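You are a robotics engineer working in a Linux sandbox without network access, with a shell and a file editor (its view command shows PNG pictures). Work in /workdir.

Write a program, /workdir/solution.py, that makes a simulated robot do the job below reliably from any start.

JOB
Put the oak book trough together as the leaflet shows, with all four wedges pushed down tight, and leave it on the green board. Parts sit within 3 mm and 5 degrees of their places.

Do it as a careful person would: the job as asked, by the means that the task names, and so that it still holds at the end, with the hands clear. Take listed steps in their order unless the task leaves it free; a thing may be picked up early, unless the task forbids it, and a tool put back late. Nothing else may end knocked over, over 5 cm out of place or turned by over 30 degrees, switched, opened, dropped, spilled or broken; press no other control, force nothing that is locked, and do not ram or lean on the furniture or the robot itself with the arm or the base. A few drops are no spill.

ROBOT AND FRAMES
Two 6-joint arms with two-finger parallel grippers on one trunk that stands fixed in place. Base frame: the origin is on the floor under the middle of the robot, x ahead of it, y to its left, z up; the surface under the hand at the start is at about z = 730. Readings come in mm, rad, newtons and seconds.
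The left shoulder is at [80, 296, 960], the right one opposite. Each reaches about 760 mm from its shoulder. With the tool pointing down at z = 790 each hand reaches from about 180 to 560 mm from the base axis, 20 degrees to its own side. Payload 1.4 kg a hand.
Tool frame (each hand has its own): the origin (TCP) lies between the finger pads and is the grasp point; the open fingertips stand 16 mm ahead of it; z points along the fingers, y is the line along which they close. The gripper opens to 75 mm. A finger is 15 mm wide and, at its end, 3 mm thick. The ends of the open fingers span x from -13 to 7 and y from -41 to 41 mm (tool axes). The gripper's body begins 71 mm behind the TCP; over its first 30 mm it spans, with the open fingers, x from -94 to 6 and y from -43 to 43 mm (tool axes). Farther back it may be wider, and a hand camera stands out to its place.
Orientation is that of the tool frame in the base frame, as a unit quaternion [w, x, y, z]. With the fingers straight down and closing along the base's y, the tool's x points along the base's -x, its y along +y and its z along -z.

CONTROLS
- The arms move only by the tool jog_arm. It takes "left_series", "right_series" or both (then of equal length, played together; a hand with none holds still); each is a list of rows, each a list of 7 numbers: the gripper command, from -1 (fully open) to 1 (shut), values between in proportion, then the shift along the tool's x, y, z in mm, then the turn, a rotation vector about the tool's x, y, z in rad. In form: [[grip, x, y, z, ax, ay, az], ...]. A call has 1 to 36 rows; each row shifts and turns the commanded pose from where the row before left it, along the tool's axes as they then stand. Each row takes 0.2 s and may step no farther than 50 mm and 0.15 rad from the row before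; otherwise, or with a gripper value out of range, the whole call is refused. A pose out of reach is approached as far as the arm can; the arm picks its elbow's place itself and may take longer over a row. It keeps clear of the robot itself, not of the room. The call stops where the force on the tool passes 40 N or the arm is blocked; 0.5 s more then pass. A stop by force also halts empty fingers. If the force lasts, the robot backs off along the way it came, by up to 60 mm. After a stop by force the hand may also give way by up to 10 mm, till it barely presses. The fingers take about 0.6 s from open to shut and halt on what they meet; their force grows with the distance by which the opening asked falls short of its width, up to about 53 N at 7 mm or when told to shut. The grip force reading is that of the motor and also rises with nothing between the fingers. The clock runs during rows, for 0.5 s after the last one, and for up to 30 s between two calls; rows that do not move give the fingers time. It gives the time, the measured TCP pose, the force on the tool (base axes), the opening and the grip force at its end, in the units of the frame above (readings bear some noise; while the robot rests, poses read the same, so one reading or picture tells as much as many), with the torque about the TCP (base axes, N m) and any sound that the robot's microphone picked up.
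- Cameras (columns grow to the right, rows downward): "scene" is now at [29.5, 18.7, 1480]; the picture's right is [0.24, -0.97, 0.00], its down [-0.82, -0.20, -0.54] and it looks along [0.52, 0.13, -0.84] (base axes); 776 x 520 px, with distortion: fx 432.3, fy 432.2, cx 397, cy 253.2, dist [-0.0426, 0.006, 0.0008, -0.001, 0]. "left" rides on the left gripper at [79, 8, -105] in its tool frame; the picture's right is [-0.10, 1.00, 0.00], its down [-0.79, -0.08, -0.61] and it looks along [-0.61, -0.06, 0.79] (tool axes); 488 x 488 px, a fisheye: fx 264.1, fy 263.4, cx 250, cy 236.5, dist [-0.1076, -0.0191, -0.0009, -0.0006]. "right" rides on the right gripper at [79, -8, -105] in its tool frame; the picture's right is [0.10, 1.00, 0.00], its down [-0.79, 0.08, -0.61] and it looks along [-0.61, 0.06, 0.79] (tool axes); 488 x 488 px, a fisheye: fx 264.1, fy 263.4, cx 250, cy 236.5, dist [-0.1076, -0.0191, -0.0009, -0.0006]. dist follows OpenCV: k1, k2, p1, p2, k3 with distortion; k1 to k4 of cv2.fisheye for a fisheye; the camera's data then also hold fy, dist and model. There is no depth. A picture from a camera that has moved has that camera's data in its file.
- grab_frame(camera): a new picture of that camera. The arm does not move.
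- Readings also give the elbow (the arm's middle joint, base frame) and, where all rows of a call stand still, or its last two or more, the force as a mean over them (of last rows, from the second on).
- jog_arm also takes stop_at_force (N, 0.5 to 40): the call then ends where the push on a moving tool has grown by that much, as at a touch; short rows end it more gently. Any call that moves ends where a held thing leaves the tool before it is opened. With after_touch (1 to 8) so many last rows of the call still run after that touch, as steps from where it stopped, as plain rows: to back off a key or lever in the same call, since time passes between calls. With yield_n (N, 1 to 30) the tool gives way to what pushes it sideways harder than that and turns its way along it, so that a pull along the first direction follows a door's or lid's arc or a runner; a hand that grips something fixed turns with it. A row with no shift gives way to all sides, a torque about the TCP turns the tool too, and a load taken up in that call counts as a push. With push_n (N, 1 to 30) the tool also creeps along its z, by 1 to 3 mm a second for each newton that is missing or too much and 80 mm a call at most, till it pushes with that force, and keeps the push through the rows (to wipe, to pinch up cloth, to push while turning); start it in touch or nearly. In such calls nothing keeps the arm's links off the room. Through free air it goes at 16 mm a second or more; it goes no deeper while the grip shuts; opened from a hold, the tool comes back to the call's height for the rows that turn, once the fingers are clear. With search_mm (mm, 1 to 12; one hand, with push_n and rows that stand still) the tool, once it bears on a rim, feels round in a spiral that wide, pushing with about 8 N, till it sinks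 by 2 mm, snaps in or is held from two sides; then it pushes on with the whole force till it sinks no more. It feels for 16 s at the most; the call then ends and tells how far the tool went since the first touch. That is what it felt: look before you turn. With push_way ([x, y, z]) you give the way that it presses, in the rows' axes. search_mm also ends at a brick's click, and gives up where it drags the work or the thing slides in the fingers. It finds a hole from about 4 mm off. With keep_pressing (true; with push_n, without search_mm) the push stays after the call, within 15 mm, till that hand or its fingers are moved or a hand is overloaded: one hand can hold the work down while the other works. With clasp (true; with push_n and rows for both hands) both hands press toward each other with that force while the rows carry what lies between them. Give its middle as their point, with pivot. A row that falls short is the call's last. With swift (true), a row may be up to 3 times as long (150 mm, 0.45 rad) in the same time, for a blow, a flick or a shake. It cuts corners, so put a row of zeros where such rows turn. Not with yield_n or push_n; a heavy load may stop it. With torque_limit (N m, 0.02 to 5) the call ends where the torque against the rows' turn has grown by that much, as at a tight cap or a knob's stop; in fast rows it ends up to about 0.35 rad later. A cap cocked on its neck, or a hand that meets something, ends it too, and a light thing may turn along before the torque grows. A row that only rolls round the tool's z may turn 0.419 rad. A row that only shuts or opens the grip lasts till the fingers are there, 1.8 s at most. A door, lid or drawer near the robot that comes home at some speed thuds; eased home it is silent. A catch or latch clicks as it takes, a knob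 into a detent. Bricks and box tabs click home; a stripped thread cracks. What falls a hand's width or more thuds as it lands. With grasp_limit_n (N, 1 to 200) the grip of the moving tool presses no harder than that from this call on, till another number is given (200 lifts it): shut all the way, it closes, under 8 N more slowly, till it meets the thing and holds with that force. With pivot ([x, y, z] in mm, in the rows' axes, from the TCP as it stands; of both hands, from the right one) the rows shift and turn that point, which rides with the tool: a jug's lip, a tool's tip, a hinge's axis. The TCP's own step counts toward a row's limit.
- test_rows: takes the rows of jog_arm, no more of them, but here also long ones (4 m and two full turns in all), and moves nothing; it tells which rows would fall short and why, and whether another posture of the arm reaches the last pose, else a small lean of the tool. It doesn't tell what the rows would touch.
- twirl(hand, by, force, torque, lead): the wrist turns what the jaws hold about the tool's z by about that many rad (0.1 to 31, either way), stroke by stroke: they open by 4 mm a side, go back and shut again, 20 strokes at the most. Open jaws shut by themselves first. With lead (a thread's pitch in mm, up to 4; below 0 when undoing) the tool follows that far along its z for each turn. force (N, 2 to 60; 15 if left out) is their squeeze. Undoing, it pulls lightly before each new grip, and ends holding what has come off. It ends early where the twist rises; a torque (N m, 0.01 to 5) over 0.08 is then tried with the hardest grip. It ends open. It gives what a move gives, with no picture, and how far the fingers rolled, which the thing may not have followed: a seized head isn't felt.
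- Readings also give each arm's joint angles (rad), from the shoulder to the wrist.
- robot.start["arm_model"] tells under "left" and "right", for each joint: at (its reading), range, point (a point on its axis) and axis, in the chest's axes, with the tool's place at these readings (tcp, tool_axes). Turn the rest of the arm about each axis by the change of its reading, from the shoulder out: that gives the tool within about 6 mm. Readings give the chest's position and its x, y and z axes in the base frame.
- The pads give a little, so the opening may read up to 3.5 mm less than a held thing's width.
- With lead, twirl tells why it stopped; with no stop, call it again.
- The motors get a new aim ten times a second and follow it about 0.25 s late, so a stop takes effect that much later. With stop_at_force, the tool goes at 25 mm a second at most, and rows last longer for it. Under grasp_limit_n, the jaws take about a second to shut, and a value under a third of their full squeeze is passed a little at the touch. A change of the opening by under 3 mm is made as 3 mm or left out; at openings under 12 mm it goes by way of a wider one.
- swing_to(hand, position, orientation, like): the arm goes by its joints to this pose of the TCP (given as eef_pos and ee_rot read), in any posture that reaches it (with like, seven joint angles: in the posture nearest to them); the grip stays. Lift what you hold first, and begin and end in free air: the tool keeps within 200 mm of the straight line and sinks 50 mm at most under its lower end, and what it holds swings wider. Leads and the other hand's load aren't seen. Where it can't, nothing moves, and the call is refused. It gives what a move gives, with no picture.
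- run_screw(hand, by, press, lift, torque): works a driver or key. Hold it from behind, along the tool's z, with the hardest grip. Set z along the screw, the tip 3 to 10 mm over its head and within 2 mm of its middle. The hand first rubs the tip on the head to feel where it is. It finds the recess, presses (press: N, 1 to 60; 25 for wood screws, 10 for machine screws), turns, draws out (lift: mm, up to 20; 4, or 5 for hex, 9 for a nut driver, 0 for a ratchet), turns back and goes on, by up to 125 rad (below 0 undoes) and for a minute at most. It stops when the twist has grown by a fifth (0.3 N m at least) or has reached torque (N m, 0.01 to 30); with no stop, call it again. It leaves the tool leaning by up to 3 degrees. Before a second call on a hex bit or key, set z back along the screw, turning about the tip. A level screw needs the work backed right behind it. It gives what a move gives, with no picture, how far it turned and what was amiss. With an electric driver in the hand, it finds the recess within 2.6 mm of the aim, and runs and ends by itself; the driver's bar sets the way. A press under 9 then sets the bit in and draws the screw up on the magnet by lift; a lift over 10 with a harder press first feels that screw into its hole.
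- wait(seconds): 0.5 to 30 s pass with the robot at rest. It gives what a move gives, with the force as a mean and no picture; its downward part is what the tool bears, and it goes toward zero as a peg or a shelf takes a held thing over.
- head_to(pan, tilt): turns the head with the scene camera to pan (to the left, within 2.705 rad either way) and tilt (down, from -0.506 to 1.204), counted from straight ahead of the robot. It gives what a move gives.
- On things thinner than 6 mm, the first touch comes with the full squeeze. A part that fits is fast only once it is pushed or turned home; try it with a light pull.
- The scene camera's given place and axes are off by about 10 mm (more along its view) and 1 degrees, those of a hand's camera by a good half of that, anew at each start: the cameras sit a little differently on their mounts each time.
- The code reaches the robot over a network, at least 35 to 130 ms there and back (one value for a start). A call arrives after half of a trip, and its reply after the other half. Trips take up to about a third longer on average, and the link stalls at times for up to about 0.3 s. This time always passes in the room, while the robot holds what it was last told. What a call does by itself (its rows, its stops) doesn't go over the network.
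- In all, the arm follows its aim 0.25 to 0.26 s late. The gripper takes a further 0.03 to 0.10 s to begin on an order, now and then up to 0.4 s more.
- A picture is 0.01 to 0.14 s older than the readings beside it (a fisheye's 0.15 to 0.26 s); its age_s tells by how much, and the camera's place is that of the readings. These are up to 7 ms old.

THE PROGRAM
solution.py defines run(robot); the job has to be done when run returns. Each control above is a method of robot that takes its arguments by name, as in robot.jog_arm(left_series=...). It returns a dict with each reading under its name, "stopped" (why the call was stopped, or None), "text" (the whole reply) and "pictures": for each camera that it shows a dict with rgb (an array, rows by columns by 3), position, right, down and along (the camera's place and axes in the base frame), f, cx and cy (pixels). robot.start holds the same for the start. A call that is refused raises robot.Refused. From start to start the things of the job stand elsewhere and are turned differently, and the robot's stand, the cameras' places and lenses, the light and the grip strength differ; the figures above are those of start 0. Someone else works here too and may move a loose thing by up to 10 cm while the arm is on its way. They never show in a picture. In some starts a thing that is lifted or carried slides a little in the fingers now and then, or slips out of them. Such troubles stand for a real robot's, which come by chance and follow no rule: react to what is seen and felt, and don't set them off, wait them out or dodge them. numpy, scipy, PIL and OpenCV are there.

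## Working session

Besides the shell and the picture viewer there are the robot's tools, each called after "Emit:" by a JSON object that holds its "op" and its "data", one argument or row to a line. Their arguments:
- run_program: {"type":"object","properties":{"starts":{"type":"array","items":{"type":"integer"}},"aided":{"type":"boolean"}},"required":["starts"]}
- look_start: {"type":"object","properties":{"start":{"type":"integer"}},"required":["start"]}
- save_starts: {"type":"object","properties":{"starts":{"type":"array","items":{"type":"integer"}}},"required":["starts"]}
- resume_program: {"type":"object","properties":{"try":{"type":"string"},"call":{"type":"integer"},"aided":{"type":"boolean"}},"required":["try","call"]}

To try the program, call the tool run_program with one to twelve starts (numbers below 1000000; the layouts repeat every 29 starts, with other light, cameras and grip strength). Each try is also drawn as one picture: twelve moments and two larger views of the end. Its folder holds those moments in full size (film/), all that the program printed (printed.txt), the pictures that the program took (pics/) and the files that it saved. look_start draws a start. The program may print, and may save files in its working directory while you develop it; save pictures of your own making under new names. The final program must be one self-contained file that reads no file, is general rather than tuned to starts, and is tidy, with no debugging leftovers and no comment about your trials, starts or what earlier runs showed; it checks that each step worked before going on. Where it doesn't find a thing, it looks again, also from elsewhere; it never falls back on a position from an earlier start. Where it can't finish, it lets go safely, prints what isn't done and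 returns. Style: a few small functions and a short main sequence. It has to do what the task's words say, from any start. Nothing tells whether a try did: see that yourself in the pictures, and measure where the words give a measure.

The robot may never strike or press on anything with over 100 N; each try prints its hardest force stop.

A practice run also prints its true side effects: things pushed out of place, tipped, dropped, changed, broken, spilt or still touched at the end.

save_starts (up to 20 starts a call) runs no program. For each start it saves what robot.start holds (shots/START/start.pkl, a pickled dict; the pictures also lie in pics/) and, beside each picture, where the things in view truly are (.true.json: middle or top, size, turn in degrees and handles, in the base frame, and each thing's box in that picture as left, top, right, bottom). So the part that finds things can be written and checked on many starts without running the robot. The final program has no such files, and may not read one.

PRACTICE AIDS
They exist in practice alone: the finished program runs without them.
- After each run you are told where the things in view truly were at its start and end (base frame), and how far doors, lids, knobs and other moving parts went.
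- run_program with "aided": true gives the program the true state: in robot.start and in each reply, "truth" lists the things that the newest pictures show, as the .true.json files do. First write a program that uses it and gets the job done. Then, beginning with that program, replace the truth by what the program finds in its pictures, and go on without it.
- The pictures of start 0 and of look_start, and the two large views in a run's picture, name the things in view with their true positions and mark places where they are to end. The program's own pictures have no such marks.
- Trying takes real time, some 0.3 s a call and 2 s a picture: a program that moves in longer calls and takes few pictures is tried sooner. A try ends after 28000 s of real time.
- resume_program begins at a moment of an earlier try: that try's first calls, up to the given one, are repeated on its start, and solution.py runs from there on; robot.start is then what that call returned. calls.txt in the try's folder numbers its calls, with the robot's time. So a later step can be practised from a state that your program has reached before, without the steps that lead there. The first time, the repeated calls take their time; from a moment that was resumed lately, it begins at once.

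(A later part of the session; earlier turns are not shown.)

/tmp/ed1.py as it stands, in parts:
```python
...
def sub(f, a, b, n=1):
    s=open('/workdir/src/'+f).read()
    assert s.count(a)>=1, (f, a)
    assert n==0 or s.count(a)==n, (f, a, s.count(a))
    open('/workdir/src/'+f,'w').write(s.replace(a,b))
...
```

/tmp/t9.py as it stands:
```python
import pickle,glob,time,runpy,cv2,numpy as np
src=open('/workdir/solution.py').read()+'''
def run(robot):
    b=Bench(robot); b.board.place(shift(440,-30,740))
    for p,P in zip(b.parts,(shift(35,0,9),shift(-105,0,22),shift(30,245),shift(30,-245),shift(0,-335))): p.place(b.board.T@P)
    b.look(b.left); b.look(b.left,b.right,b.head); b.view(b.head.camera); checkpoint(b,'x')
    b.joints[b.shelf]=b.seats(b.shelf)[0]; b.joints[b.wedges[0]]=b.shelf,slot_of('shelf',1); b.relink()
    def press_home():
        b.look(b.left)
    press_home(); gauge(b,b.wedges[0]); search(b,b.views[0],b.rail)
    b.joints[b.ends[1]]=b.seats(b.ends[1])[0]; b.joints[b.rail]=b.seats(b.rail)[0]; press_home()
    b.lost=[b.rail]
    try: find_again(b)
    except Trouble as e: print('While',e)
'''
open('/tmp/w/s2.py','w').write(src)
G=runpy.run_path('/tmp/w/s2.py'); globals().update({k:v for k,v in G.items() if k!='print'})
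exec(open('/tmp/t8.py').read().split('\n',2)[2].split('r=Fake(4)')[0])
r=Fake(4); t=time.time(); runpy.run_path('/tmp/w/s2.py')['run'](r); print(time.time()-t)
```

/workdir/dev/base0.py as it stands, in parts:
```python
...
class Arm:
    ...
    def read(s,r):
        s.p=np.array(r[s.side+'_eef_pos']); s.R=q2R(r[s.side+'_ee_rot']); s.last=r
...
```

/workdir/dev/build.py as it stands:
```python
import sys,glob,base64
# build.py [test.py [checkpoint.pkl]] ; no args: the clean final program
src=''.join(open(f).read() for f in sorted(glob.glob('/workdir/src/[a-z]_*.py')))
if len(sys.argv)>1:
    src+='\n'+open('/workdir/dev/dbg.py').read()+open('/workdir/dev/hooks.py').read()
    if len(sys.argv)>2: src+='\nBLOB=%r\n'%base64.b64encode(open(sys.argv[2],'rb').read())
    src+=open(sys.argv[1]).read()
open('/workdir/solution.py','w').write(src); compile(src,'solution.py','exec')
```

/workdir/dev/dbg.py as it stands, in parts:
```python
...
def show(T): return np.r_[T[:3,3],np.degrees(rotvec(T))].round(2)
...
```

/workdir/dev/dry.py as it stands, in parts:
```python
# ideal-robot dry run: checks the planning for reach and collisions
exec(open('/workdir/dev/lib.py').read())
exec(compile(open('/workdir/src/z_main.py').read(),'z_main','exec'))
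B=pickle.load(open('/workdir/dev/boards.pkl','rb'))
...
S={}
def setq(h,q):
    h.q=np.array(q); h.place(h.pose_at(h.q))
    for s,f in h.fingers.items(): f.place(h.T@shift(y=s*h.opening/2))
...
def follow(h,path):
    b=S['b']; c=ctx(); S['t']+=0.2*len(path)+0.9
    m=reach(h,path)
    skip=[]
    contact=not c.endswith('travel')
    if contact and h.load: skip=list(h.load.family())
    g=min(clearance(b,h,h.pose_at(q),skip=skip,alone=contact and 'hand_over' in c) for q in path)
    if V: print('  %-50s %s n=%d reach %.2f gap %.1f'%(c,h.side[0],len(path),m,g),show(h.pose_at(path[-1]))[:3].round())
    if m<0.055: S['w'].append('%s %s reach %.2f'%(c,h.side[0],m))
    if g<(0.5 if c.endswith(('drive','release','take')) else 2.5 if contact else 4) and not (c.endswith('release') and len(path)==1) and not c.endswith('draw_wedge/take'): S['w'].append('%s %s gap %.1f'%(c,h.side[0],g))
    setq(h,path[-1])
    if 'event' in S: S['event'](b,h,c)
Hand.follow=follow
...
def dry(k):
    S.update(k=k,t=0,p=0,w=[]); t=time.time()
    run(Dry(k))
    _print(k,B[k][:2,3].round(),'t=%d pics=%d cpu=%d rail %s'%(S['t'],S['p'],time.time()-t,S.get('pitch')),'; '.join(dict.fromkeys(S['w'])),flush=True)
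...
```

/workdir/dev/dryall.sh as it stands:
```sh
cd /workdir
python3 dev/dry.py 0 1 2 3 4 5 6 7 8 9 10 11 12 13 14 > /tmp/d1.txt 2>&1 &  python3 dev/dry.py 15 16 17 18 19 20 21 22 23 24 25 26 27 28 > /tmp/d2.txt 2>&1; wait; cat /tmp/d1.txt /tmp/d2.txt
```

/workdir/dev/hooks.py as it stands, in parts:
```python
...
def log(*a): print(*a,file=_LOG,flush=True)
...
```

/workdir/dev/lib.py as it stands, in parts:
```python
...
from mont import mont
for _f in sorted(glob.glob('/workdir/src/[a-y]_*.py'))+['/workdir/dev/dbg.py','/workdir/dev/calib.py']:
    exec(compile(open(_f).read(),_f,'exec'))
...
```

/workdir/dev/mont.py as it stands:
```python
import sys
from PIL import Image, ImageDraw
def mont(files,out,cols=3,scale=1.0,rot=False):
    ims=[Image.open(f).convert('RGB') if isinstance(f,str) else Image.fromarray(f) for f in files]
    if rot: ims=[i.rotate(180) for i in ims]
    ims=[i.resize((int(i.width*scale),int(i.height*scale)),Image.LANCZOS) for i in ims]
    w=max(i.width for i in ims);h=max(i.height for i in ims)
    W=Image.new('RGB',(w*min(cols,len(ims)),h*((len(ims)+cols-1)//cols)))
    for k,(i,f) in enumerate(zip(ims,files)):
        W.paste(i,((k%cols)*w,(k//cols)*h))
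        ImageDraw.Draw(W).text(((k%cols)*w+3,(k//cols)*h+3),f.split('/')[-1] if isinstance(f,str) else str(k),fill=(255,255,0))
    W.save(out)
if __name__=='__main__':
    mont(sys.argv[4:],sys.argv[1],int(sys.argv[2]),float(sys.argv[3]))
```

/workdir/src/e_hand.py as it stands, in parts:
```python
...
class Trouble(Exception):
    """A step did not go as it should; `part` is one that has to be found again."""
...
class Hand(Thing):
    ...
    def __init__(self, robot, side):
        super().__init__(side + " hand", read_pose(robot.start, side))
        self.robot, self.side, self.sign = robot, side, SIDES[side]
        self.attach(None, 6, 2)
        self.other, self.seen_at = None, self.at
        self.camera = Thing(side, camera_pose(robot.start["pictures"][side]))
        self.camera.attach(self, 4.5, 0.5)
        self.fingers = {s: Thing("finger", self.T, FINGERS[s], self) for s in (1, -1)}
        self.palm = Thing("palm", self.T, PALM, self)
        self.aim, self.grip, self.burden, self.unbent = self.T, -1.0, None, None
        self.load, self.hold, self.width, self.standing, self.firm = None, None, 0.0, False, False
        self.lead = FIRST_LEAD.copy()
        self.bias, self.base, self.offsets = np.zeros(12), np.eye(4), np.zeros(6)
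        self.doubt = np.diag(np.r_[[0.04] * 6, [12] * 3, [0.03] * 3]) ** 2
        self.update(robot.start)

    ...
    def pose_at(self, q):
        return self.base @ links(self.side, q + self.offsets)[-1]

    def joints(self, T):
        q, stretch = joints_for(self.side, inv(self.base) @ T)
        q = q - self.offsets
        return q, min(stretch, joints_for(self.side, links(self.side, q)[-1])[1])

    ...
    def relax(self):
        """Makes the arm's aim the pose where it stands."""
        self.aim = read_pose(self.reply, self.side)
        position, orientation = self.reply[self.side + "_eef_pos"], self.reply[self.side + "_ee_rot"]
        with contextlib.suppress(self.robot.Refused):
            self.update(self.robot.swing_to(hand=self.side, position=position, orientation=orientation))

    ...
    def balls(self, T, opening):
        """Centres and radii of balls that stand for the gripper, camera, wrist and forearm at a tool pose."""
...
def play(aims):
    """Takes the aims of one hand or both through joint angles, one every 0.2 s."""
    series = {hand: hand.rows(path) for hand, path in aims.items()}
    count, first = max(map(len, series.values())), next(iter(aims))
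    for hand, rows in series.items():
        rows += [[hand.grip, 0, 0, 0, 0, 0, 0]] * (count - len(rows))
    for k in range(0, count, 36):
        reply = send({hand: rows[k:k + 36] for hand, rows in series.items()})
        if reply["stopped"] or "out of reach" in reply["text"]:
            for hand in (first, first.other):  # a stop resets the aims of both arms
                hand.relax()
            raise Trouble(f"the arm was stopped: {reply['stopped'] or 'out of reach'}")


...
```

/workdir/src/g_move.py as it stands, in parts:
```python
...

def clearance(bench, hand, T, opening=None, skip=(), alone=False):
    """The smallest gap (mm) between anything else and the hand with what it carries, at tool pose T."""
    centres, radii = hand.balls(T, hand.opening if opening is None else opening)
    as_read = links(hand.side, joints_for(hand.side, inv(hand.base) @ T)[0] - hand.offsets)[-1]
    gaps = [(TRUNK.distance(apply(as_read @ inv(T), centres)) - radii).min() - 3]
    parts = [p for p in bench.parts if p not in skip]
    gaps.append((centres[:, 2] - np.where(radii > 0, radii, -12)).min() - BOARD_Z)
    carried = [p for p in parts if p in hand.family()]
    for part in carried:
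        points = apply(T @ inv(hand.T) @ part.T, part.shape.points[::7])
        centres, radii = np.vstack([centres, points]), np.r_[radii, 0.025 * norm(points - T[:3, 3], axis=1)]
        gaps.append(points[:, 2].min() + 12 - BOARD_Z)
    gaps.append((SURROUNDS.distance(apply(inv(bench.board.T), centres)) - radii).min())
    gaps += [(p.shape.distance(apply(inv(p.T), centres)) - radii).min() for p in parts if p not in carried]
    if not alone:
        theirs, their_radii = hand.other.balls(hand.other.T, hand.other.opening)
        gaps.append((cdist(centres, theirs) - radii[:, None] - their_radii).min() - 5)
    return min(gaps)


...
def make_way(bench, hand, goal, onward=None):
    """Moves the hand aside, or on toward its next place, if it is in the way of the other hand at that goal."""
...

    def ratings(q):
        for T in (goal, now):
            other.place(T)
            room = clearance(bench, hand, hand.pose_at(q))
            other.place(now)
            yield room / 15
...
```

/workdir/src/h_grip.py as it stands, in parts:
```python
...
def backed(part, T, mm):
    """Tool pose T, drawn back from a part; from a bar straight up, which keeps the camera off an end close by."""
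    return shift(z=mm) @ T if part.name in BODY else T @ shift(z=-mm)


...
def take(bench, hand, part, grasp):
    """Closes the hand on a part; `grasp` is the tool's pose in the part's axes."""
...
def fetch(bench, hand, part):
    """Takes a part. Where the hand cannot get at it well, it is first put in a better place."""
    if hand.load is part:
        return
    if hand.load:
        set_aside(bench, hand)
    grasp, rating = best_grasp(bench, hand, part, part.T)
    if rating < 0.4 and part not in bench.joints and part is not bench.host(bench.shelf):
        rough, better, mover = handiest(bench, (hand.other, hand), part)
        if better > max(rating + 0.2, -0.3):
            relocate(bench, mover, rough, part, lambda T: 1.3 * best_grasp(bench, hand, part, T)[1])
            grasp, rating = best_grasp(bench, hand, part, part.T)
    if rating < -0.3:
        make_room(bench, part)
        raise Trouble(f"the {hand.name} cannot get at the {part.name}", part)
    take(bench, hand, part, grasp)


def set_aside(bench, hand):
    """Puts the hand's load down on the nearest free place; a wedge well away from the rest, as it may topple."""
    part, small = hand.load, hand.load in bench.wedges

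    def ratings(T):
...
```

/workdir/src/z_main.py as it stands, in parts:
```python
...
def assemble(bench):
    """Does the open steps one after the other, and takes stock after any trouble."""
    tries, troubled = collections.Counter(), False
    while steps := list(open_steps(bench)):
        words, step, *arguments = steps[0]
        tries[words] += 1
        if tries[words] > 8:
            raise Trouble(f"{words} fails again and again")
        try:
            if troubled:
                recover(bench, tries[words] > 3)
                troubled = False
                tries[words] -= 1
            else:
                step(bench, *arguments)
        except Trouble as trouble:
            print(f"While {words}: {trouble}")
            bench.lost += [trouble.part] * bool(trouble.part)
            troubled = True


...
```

```bash
cd /workdir && python3 - <<'E'
exec(open('/tmp/ed1.py').read())
sub('g_move.py','''def clearance(bench, hand, T, opening=None, skip=(), alone=False):''','''def ball_gap(centres, radii, other_centres, other_radii):
    return (cdist(centres, other_centres) - radii[:, None] - other_radii).min()


def clearance(bench, hand, T, opening=None, skip=(), alone=False):''')
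sub('g_move.py','''        theirs, their_radii = hand.other.balls(hand.other.T, hand.other.opening)
        gaps.append((cdist(centres, theirs) - radii[:, None] - their_radii).min() - 5)
    return min(gaps)
''','''        gaps.append(ball_gap(centres, radii, *hand.other.balls(hand.other.T, hand.other.opening)) - 5)
    return min(gaps)


def apart(hand, T, theirs):
    """A rating of the gap between the arms at these tool poses. The robot stops them well before they would touch."""
    return ball_gap(*hand.balls(T, hand.opening), *hand.other.balls(theirs, 45)) / hand.berth
''')
sub('g_move.py','''    def ratings(q):
        for T in (goal, now):''','''    def ratings(q):
        yield apart(hand, hand.pose_at(q), goal)
        for T in (goal, now):''')
sub('e_hand.py','''        self.other, self.seen_at = None, self.at
''','''        self.other, self.berth, self.seen_at = None, 48.0, self.at
''')
sub('e_hand.py','''                hand.relax()
''','''                hand.relax()
                hand.berth += 20 * ("other arm" in reply["text"])
''')
sub('h_grip.py','''        raise Trouble(f"the {hand.name} cannot get at the {part.name}", part)
    take(bench, hand, part, grasp)
''','''        raise Trouble(f"the {hand.name} cannot get at the {part.name}", part)
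    other = hand.other
    bound = other.load and (other.standing or other.load in bench.joints)
    for goal in (backed(part, part.T @ grasp, mm) for mm in (65, 0)):
        if not bound and apart(other, other.T, goal) < 0.9:
            make_way(bench, other, goal)
    take(bench, hand, part, grasp)
''')
sub('z_main.py','tries[words] > 8','tries[words] > 10')
s=open('dev/dry.py').read()
if 'ARMS' not in s:
    s=s.replace("    setq(h,path[-1])\n    if 'event'","    a=min(ball_gap(*h.balls(h.pose_at(q),h.opening),*h.other.balls(h.other.T,h.other.opening)) for q in path)\n    if a<36 and 'hand_over/take' not in c and 'hand_over/release' not in c: S['w'].append('ARMS %s %s %.0f'%(c,h.side[0],a))\n    if 'fetch/make_way' in c: S['w'].append('MW '+c+' '+h.side[0])\n    setq(h,path[-1])\n    if 'event'")
    open('dev/dry.py','w').write(s)
E
export OMP_NUM_THREADS=1; (python3 dev/dry.py 11 26 0 17 3 > /tmp/d1.txt 2>&1 & python3 dev/dry.py 8 23 15 20 9 > /tmp/d2.txt 2>&1; wait); cat /tmp/d1.txt /tmp/d2.txt | cut -c1-900
```

```text
11 [530. 100.] t=865 pics=202 cpu=20 rail 28 ARMS start_wedge/make_way/travel r 21; MW join/fetch/make_way/travel r; ARMS join/release r 35; ARMS start_wedge/travel l 36; drive/let_up l gap 2.5; drive/let_up r gap 2.5
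26 [526. 117.] t=869 pics=203 cpu=21 rail 28 ARMS start_wedge/make_way/travel r 21; ARMS join/release r 35; ARMS start_wedge/travel l 35; drive/let_up l gap 2.5; drive/let_up r gap 2.5
0 [432. 170.] t=795 pics=187 cpu=21 rail 28 ARMS start_wedge/make_way/travel r 21; push l reach 0.40 trunk -7; ARMS join/release r 35; ARMS start_wedge/travel l 36; drive/let_up l gap 2.5; drive/let_up r gap 2.5
17 [527. 102.] t=863 pics=202 cpu=23 rail 28 ARMS start_wedge/make_way/travel r 21; ARMS join/release r 35; ARMS start_wedge/travel l 35; drive/let_up l gap 2.5; drive/let_up r gap 2.5
3 [432.  81.] t=781 pics=181 cpu=20 rail 28 ARMS start_wedge/make_way/travel r 21; ARMS join/release r 35; drive/let_up l gap 2.5; drive/let_up r gap 2.5
8 [532.  78.] t=866 pics=203 cpu=21 rail 28 ARMS start_wedge/make_way/travel r 21; ARMS join/release r 35; ARMS start_wedge/travel l 35; drive/let_up l gap 2.5; drive/let_up r gap 2.5
23 [526. 162.] t=832 pics=195 cpu=20 rail 40 choose bring_together 0.49; ARMS start_wedge/make_way/travel r 21; MW join/fetch/make_way/travel r; drive/let_up l gap 2.5; choose bring_together 0.45; drive/let_up r gap 2.5
15 [382.  92.] t=785 pics=185 cpu=24 rail 28 ARMS start_wedge/make_way/travel r 21; ARMS join/release r 35; drive/let_up l gap 2.5; drive/let_up r gap 2.5
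20 [393.   1.] t=775 pics=179 cpu=23 rail 28 choose draw_wedge 0.39; ARMS start_wedge/make_way/travel r 21; ARMS join/release r 35; drive/let_up l gap 2.5; drive/let_up r gap 2.5
9 [424. 134.] t=792 pics=188 cpu=19 rail 28 ARMS start_wedge/make_way/travel r 21; push l reach 0.63 trunk -2; ARMS join/release r 35; ARMS start_wedge/travel l 31; drive/let_up l gap 2.5; drive/let_up r gap 2.5
```

```bash
cd /workdir && export OMP_NUM_THREADS=1; sed 's#/workdir/src#/workdir/backup/src_049#' dev/lib.py > /tmp/lib_old.py; sed -e 's#/workdir/dev/lib.py#/tmp/lib_old.py#; s#/workdir/src#/workdir/backup/src_049#' dev/dry.py | grep -v -E "ball_gap|ARMS" > /tmp/dry_old.py; (python3 /tmp/dry_old.py 0 0 | head -1 & python3 /tmp/dry_old.py 9 9 | head -1; wait) 2>&1 | grep -v Broken | cut -c1-400 | head -4
cat > /tmp/cap2.py <<'E'
CAP[:]=[125,2]
_travel=travel
def travel(b,h,g):
    q,m=h.joints(g)
    log('  travel',h.side,sys._getframe(1).f_code.co_name,show(g).round(),'reach %.2f'%m,'clear %.0f'%clearance(b,h,g),'q',q.round(2),'offs',h.offsets.round(2),'bias',h.bias.round(2),'shelf',show(b.shelf.T).round())
    _travel(b,h,g)
_bg=best_grasp
def best_grasp(b,h,p,T,o=None):
    r=_bg(b,h,p,T,o)
    if sys._getframe(1).f_code.co_name=='fetch': log('  BG',h.side,p.name,show(T@r[0]).round(),'%.2f'%r[1])
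    return r
E
python3 dev/build.py /tmp/cap2.py && cd /tmp/w && timeout 100 python3 /tmp/t9.py 2>&1 | tail -3
```

```text
9 [424. 134.] t=792 pics=188 cpu=18 rail 28 push l reach 0.63 trunk -2; drive/let_up l gap 2.5; drive/let_up r gap 2.5
0 [432. 170.] t=795 pics=187 cpu=20 rail 28 push l reach 0.40 trunk -7; drive/let_up l gap 2.5; drive/let_up r gap 2.5
Traceback (most recent call last):
  File "/tmp/dry_old.py", line 86, in <module>
4.4731340408325195
```

Emit:
{"op": "run_program", "data": {
  "starts": [229],
  "aided": true
}}

```text
start 229: the program ran to its end; ended at 127 s after 80 calls; force stops 0; side effects: trough shelf is still touched; trough end0 is still touched; picture: runs/052_start229/film.png
truly, at the start (base frame, mm): green board top [526.0, 117.0, 740.0], turned -89.0 degrees; trough shelf middle [561.0, 118.0, 749.0], turned -89.0 degrees; trough rail middle [421.0, 115.0, 762.0], turned -89.0 degrees; trough end middle [552.0, 363.0, 808.0], turned -89.0 degrees; dark wedge middle [472.0, -219.0, 777.0], turned -89.0 degrees; dark wedge middle [512.0, -218.0, 777.0], turned -89.0 degrees; trough end middle [560.0, -127.0, 808.0], turned -89.0 degrees; dark wedge middle [552.0, -218.0, 777.0], turned -89.0 degrees; dark wedge middle [592.0, -217.0, 777.0], turned -89.0 degrees; wedge block middle [532.0, -218.0, 755.0], turned -89.0 degrees; split spindle middle [664.0, -485.0, 812.0], turned -90.0 degrees; turned knob middle [675.0, -562.0, 923.0], turned -90.0 degrees; spindle middle [675.0, -610.0, 826.0], turned -90.0 degrees
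truly, at the end (base frame, mm): green board top [526.0, 117.0, 740.0], turned -89.0 degrees; trough shelf middle [481.0, 65.0, 781.0], turned -99.0 degrees; trough rail middle [421.0, 115.0, 762.0], turned -89.0 degrees; trough end middle [537.0, 254.0, 808.0], turned -100.0 degrees; dark wedge middle [472.0, -219.0, 777.0], turned -89.0 degrees; dark wedge middle [512.0, -218.0, 777.0], turned -89.0 degrees; trough end middle [560.0, -127.0, 808.0], turned -89.0 degrees; book trough parts board middle [526.0, 117.0, 735.0], turned -89.0 degrees; wedge block middle [532.0, -218.0, 755.0], turned -89.0 degrees; book trough leaflet middle [866.0, 148.0, 863.0], turned -79.0 degrees
cap
```

```bash
cd /workdir; grep -v "choose best_grasp" runs/052_start229/log.txt | cut -c1-330 | sed -n '8,60p'
```

```text
    found True 0.97 [404.02 111.34 762.     0.     0.     1.65]
search end
    found True 0.97 [532.93 360.93 740.     0.     0.     2.23]
search end
    found True 0.89 [ 547.4  -130.    740.      0.      0.      1.65]
search block
    found True 0.91 [ 519.93 -221.    740.      0.      0.      1.59]
join shelf
  BG right shelf [ 546.   66.  758. -106.  103.   39.] -0.90
relocate left hand shelf
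take left hand shelf
  choose come_near [544.95 115.69 823.   102.36 105.43 -37.26] 1.00 (0.0s)
  travel left come_near [545. 116. 823. 102. 105. -37.] reach 0.29 clear 48 q [ 0.21  0.96  1.05  0.83  0.95 -1.29] offs [-0.    0.02  0.03  0.06 -0.04  0.03] bias [-0.    0.02  0.04  0.05 -0.03  0.03 -3.47 -6.64  3.22 -0.01 -0.    0.  ] shelf [545. 116. 749.   0.   0.   2.]
  look 0 t=30 (0.3s) 0.97 l[11.2 14.   0.3  0.9  0.1  0.2] s1.00/176 r0.95/131 e0.96/150
  look 1 t=34 (0.2s) 0.98 l[ 2.2  1.5  0.6  0.1 -0.2  0.3] s1.00/165 r0.97/66 e0.97/156
  look 2 t=42 (0.2s) 0.97 l[-0.8 -0.1 -0.4  0.   0.2 -0.1] s0.98/113 r0.98/56 e0.96/132 b0.81/16
  choose relocate [510.21 114.05 749.     0.     0.   -10.29] 1.00 (0.5s)
put_down left hand
lift left hand 8
  look 3 t=46 (0.2s) 0.95 l[ 0.5  0.2 -1.9 -0.1 -0.1  0.2] s1.00/109 r1.00/62 e0.88/98
  travel left stand [510. 114. 764. 115.  95. -41.] reach 0.48 clear 19 q [ 0.26  0.97  1.29  0.72  0.92 -1.51] offs [-0.02  0.02  0.02  0.08 -0.03  0.01] bias [-0.02  0.01  0.04  0.07 -0.03  0.01  8.07 -6.82  0.52 -0.01 -0.01  0.01] shelf [545. 115. 749.  -0.   0.   2.]
  look 4 t=48 (0.2s) 0.99 l[ 1.5  0.1  0.6 -0.2 -0.   0.2] s1.00/109 r1.00/75 e0.97/65
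  look 5 t=51 (0.2s) 0.99 l[ 0.1  0.2  1.6  0.  -0.  -0.2] s1.00/109 r1.00/75 e1.00/65
release left hand
  look 6 t=56 (0.2s) 0.99 l[-1.4  0.7 -0.9  0.1 -0.  -0.1] s1.00/178 r0.98/133 e0.99/95 b0.82/11
park left hand
  travel left park [ 290.  440. 1000.   60.  144.  -13.] reach 0.17 clear 87 q [-0.66 -0.06  1.76  1.27  1.18 -1.46] offs [-0.02  0.01  0.02  0.09 -0.03  0.  ] bias [-0.02  0.01  0.04  0.08 -0.03  0.01  8.56 -6.64  0.28 -0.01 -0.01  0.01] shelf [509. 115. 749.   0.   0. -10.]
  BG right shelf [500.  66. 758. -93. 112.  34.] 0.91
take right hand shelf
  choose come_near [450.27  66.11 853.15 -93.28 111.98  34.4 ] 1.00 (0.0s)
  travel right come_near [450.  66. 853. -93. 112.  34.] reach 0.47 clear 53 q [ 0.7   0.85  1.28  0.52  1.14 -0.57] offs [-0.03 -0.02  0.01 -0.02 -0.02 -0.03] bias [-0.02 -0.02 -0.   -0.01 -0.01 -0.02 -9.65 -6.55 -3.42  0.01 -0.02 -0.01] shelf [509. 115. 749.   0.   0. -10.]
  look 7 t=68 (0.6s) 0.97 r[-32.6  16.4 -14.3   0.7   2.1   0.3] s0.99/159 r0.96/93 e0.91/93
  travel right come_near [501.  65. 823. -93. 112.  34.] reach 0.13 clear 19 q [ 0.59  1.14  0.79  0.74  1.12 -0.69] offs [ 0.   -0.01  0.01 -0.06 -0.03  0.04] bias [  0.     0.    -0.02  -0.04  -0.03   0.02 -24.43 -13.83  -3.2   -0.    -0.01   0.  ] shelf [510. 115. 749.   0.   0. -11.]
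  look 8 t=72 (0.2s) 0.89 r[-1.7 -0.6 -1.9 -0.1  0.1 -0.1] s0.99/229 r0.96/159 e0.92/120
  look 9 t=75 (0.2s) 0.98 r[ 0.1  0.1 -0.2 -0.  -0.   0.1] s1.00/222 r0.98/122 e0.97/120
  look 10 t=85 (0.2s) 0.97 r[ 0.5 -0.7  0.5  0.   0.  -0. ] s0.96/178 r1.00/83 e0.97/89
lift right hand 25
  look 11 t=88 (0.1s) 0.97 r[-1.3 -0.7 -1.1 -0.2 -0.1 -0.2] s0.97/173 r1.00/104 e0.97/117
  BG left end [516. 360. 838.  -3. 145.   1.] 1.00
take left hand end
  choose come_near [478.9  358.24 921.24  -2.79 144.98   0.88] 1.00 (0.0s)
  travel left come_near [479. 358. 921.  -3. 145.   1.] reach 1.05 clear 55 q [-0.14  0.2   1.88  0.33  1.54 -0.12] offs [-0.02  0.01  0.02  0.09 -0.03  0.  ] bias [-0.02  0.01  0.04  0.08 -0.03  0.01  8.56 -6.64  0.28 -0.01 -0.01  0.01] shelf [505. 111. 759.  -1.   1. -11.]
  look 12 t=94 (0.2s) 0.99 l[ 0.4 -3.4 -1.5 -0.1 -0.3 -0.5] s0.98/127 e0.99/81
  travel left come_near [479. 359. 891.  -2. 145.   1.] reach 1.06 clear 33 q [-0.15  0.24  1.95  0.23  1.53 -0.12] offs [-0.01  0.01  0.04  0.08 -0.04  0.  ] bias [-0.01  0.    0.04  0.08 -0.03  0.01  9.25 -6.05 -0.2  -0.01 -0.01  0.01] shelf [506. 111. 759.  -1.   1. -11.]
  look 13 t=96 (0.2s) 0.99 l[ 1.   0.2 -0.7  0.1 -0.  -0. ] s1.00/125 r1.00/13 e0.97/88
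  look 14 t=100 (0.2s) 0.99 l[ 0.6  1.3  0.1 -0.   0.1  0.2] s0.98/122 e0.99/89
  look 15 t=105 (0.2s) 1.00 l[ 0.4 -0.8  0.3  0.1 -0.  -0.1] s0.99/115 e1.00/100
bring_together shelf
  choose bring_together [521.02 254.43 740.     0.     0.    -8.29] 0.60 (2.4s)
  choose make_way  1.00 (0.1s)
  travel right make_way [462.  -4. 860. -96. 111.  34.] reach 0.48 clear 28 q [ 0.52  0.79  1.28  0.66  1.07 -0.81] offs [ 0.   -0.    0.01 -0.06 -0.03  0.03] bias [  0.     0.01  -0.02  -0.04  -0.03   0.03 -26.47 -14.22  -2.97  -0.    -0.01   0.  ] shelf [507. 112. 762.  -1.   1. -11.]
lift left hand 8
  look 16 t=117 (0.1s) 1.00 l[-0.8 -0.1 -1.1 -0.   0.2  0. ] s1.00/21 e1.00/77
```

```bash
cd /workdir && python3 dev/build.py && cp solution.py backup/clean_053.py && cp -r src backup/src_053 && diff backup/clean_049.py solution.py; awk 'length>120' solution.py | wc -l; grep -n -E "truth|open\(|pickle|DEV" solution.py
```

```text
516c516
<         self.other, self.seen_at = None, self.at
---
>         self.other, self.berth, self.seen_at = None, 48.0, self.at
689a690
>                 hand.berth += 20 * ("other arm" in reply["text"])
1033a1035,1038
> def ball_gap(centres, radii, other_centres, other_radii):
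>     return (cdist(centres, other_centres) - radii[:, None] - other_radii).min()
> 
> 
1049,1050c1054
<         theirs, their_radii = hand.other.balls(hand.other.T, hand.other.opening)
<         gaps.append((cdist(centres, theirs) - radii[:, None] - their_radii).min() - 5)
---
>         gaps.append(ball_gap(centres, radii, *hand.other.balls(hand.other.T, hand.other.opening)) - 5)
1053a1058,1062
> def apart(hand, T, theirs):
>     """A rating of the gap between the arms at these tool poses. The robot stops them well before they would touch."""
>     return ball_gap(*hand.balls(T, hand.opening), *hand.other.balls(theirs, 45)) / hand.berth
> 
> 
1123a1133
>         yield apart(hand, hand.pose_at(q), goal)
1486a1497,1501
>     other = hand.other
>     bound = other.load and (other.standing or other.load in bench.joints)
>     for goal in (backed(part, part.T @ grasp, mm) for mm in (65, 0)):
>         if not bound and apart(other, other.T, goal) < 0.9:
>             make_way(bench, other, goal)
1942c1957
<         if tries[words] > 8:
---
>         if tries[words] > 10:
0
```

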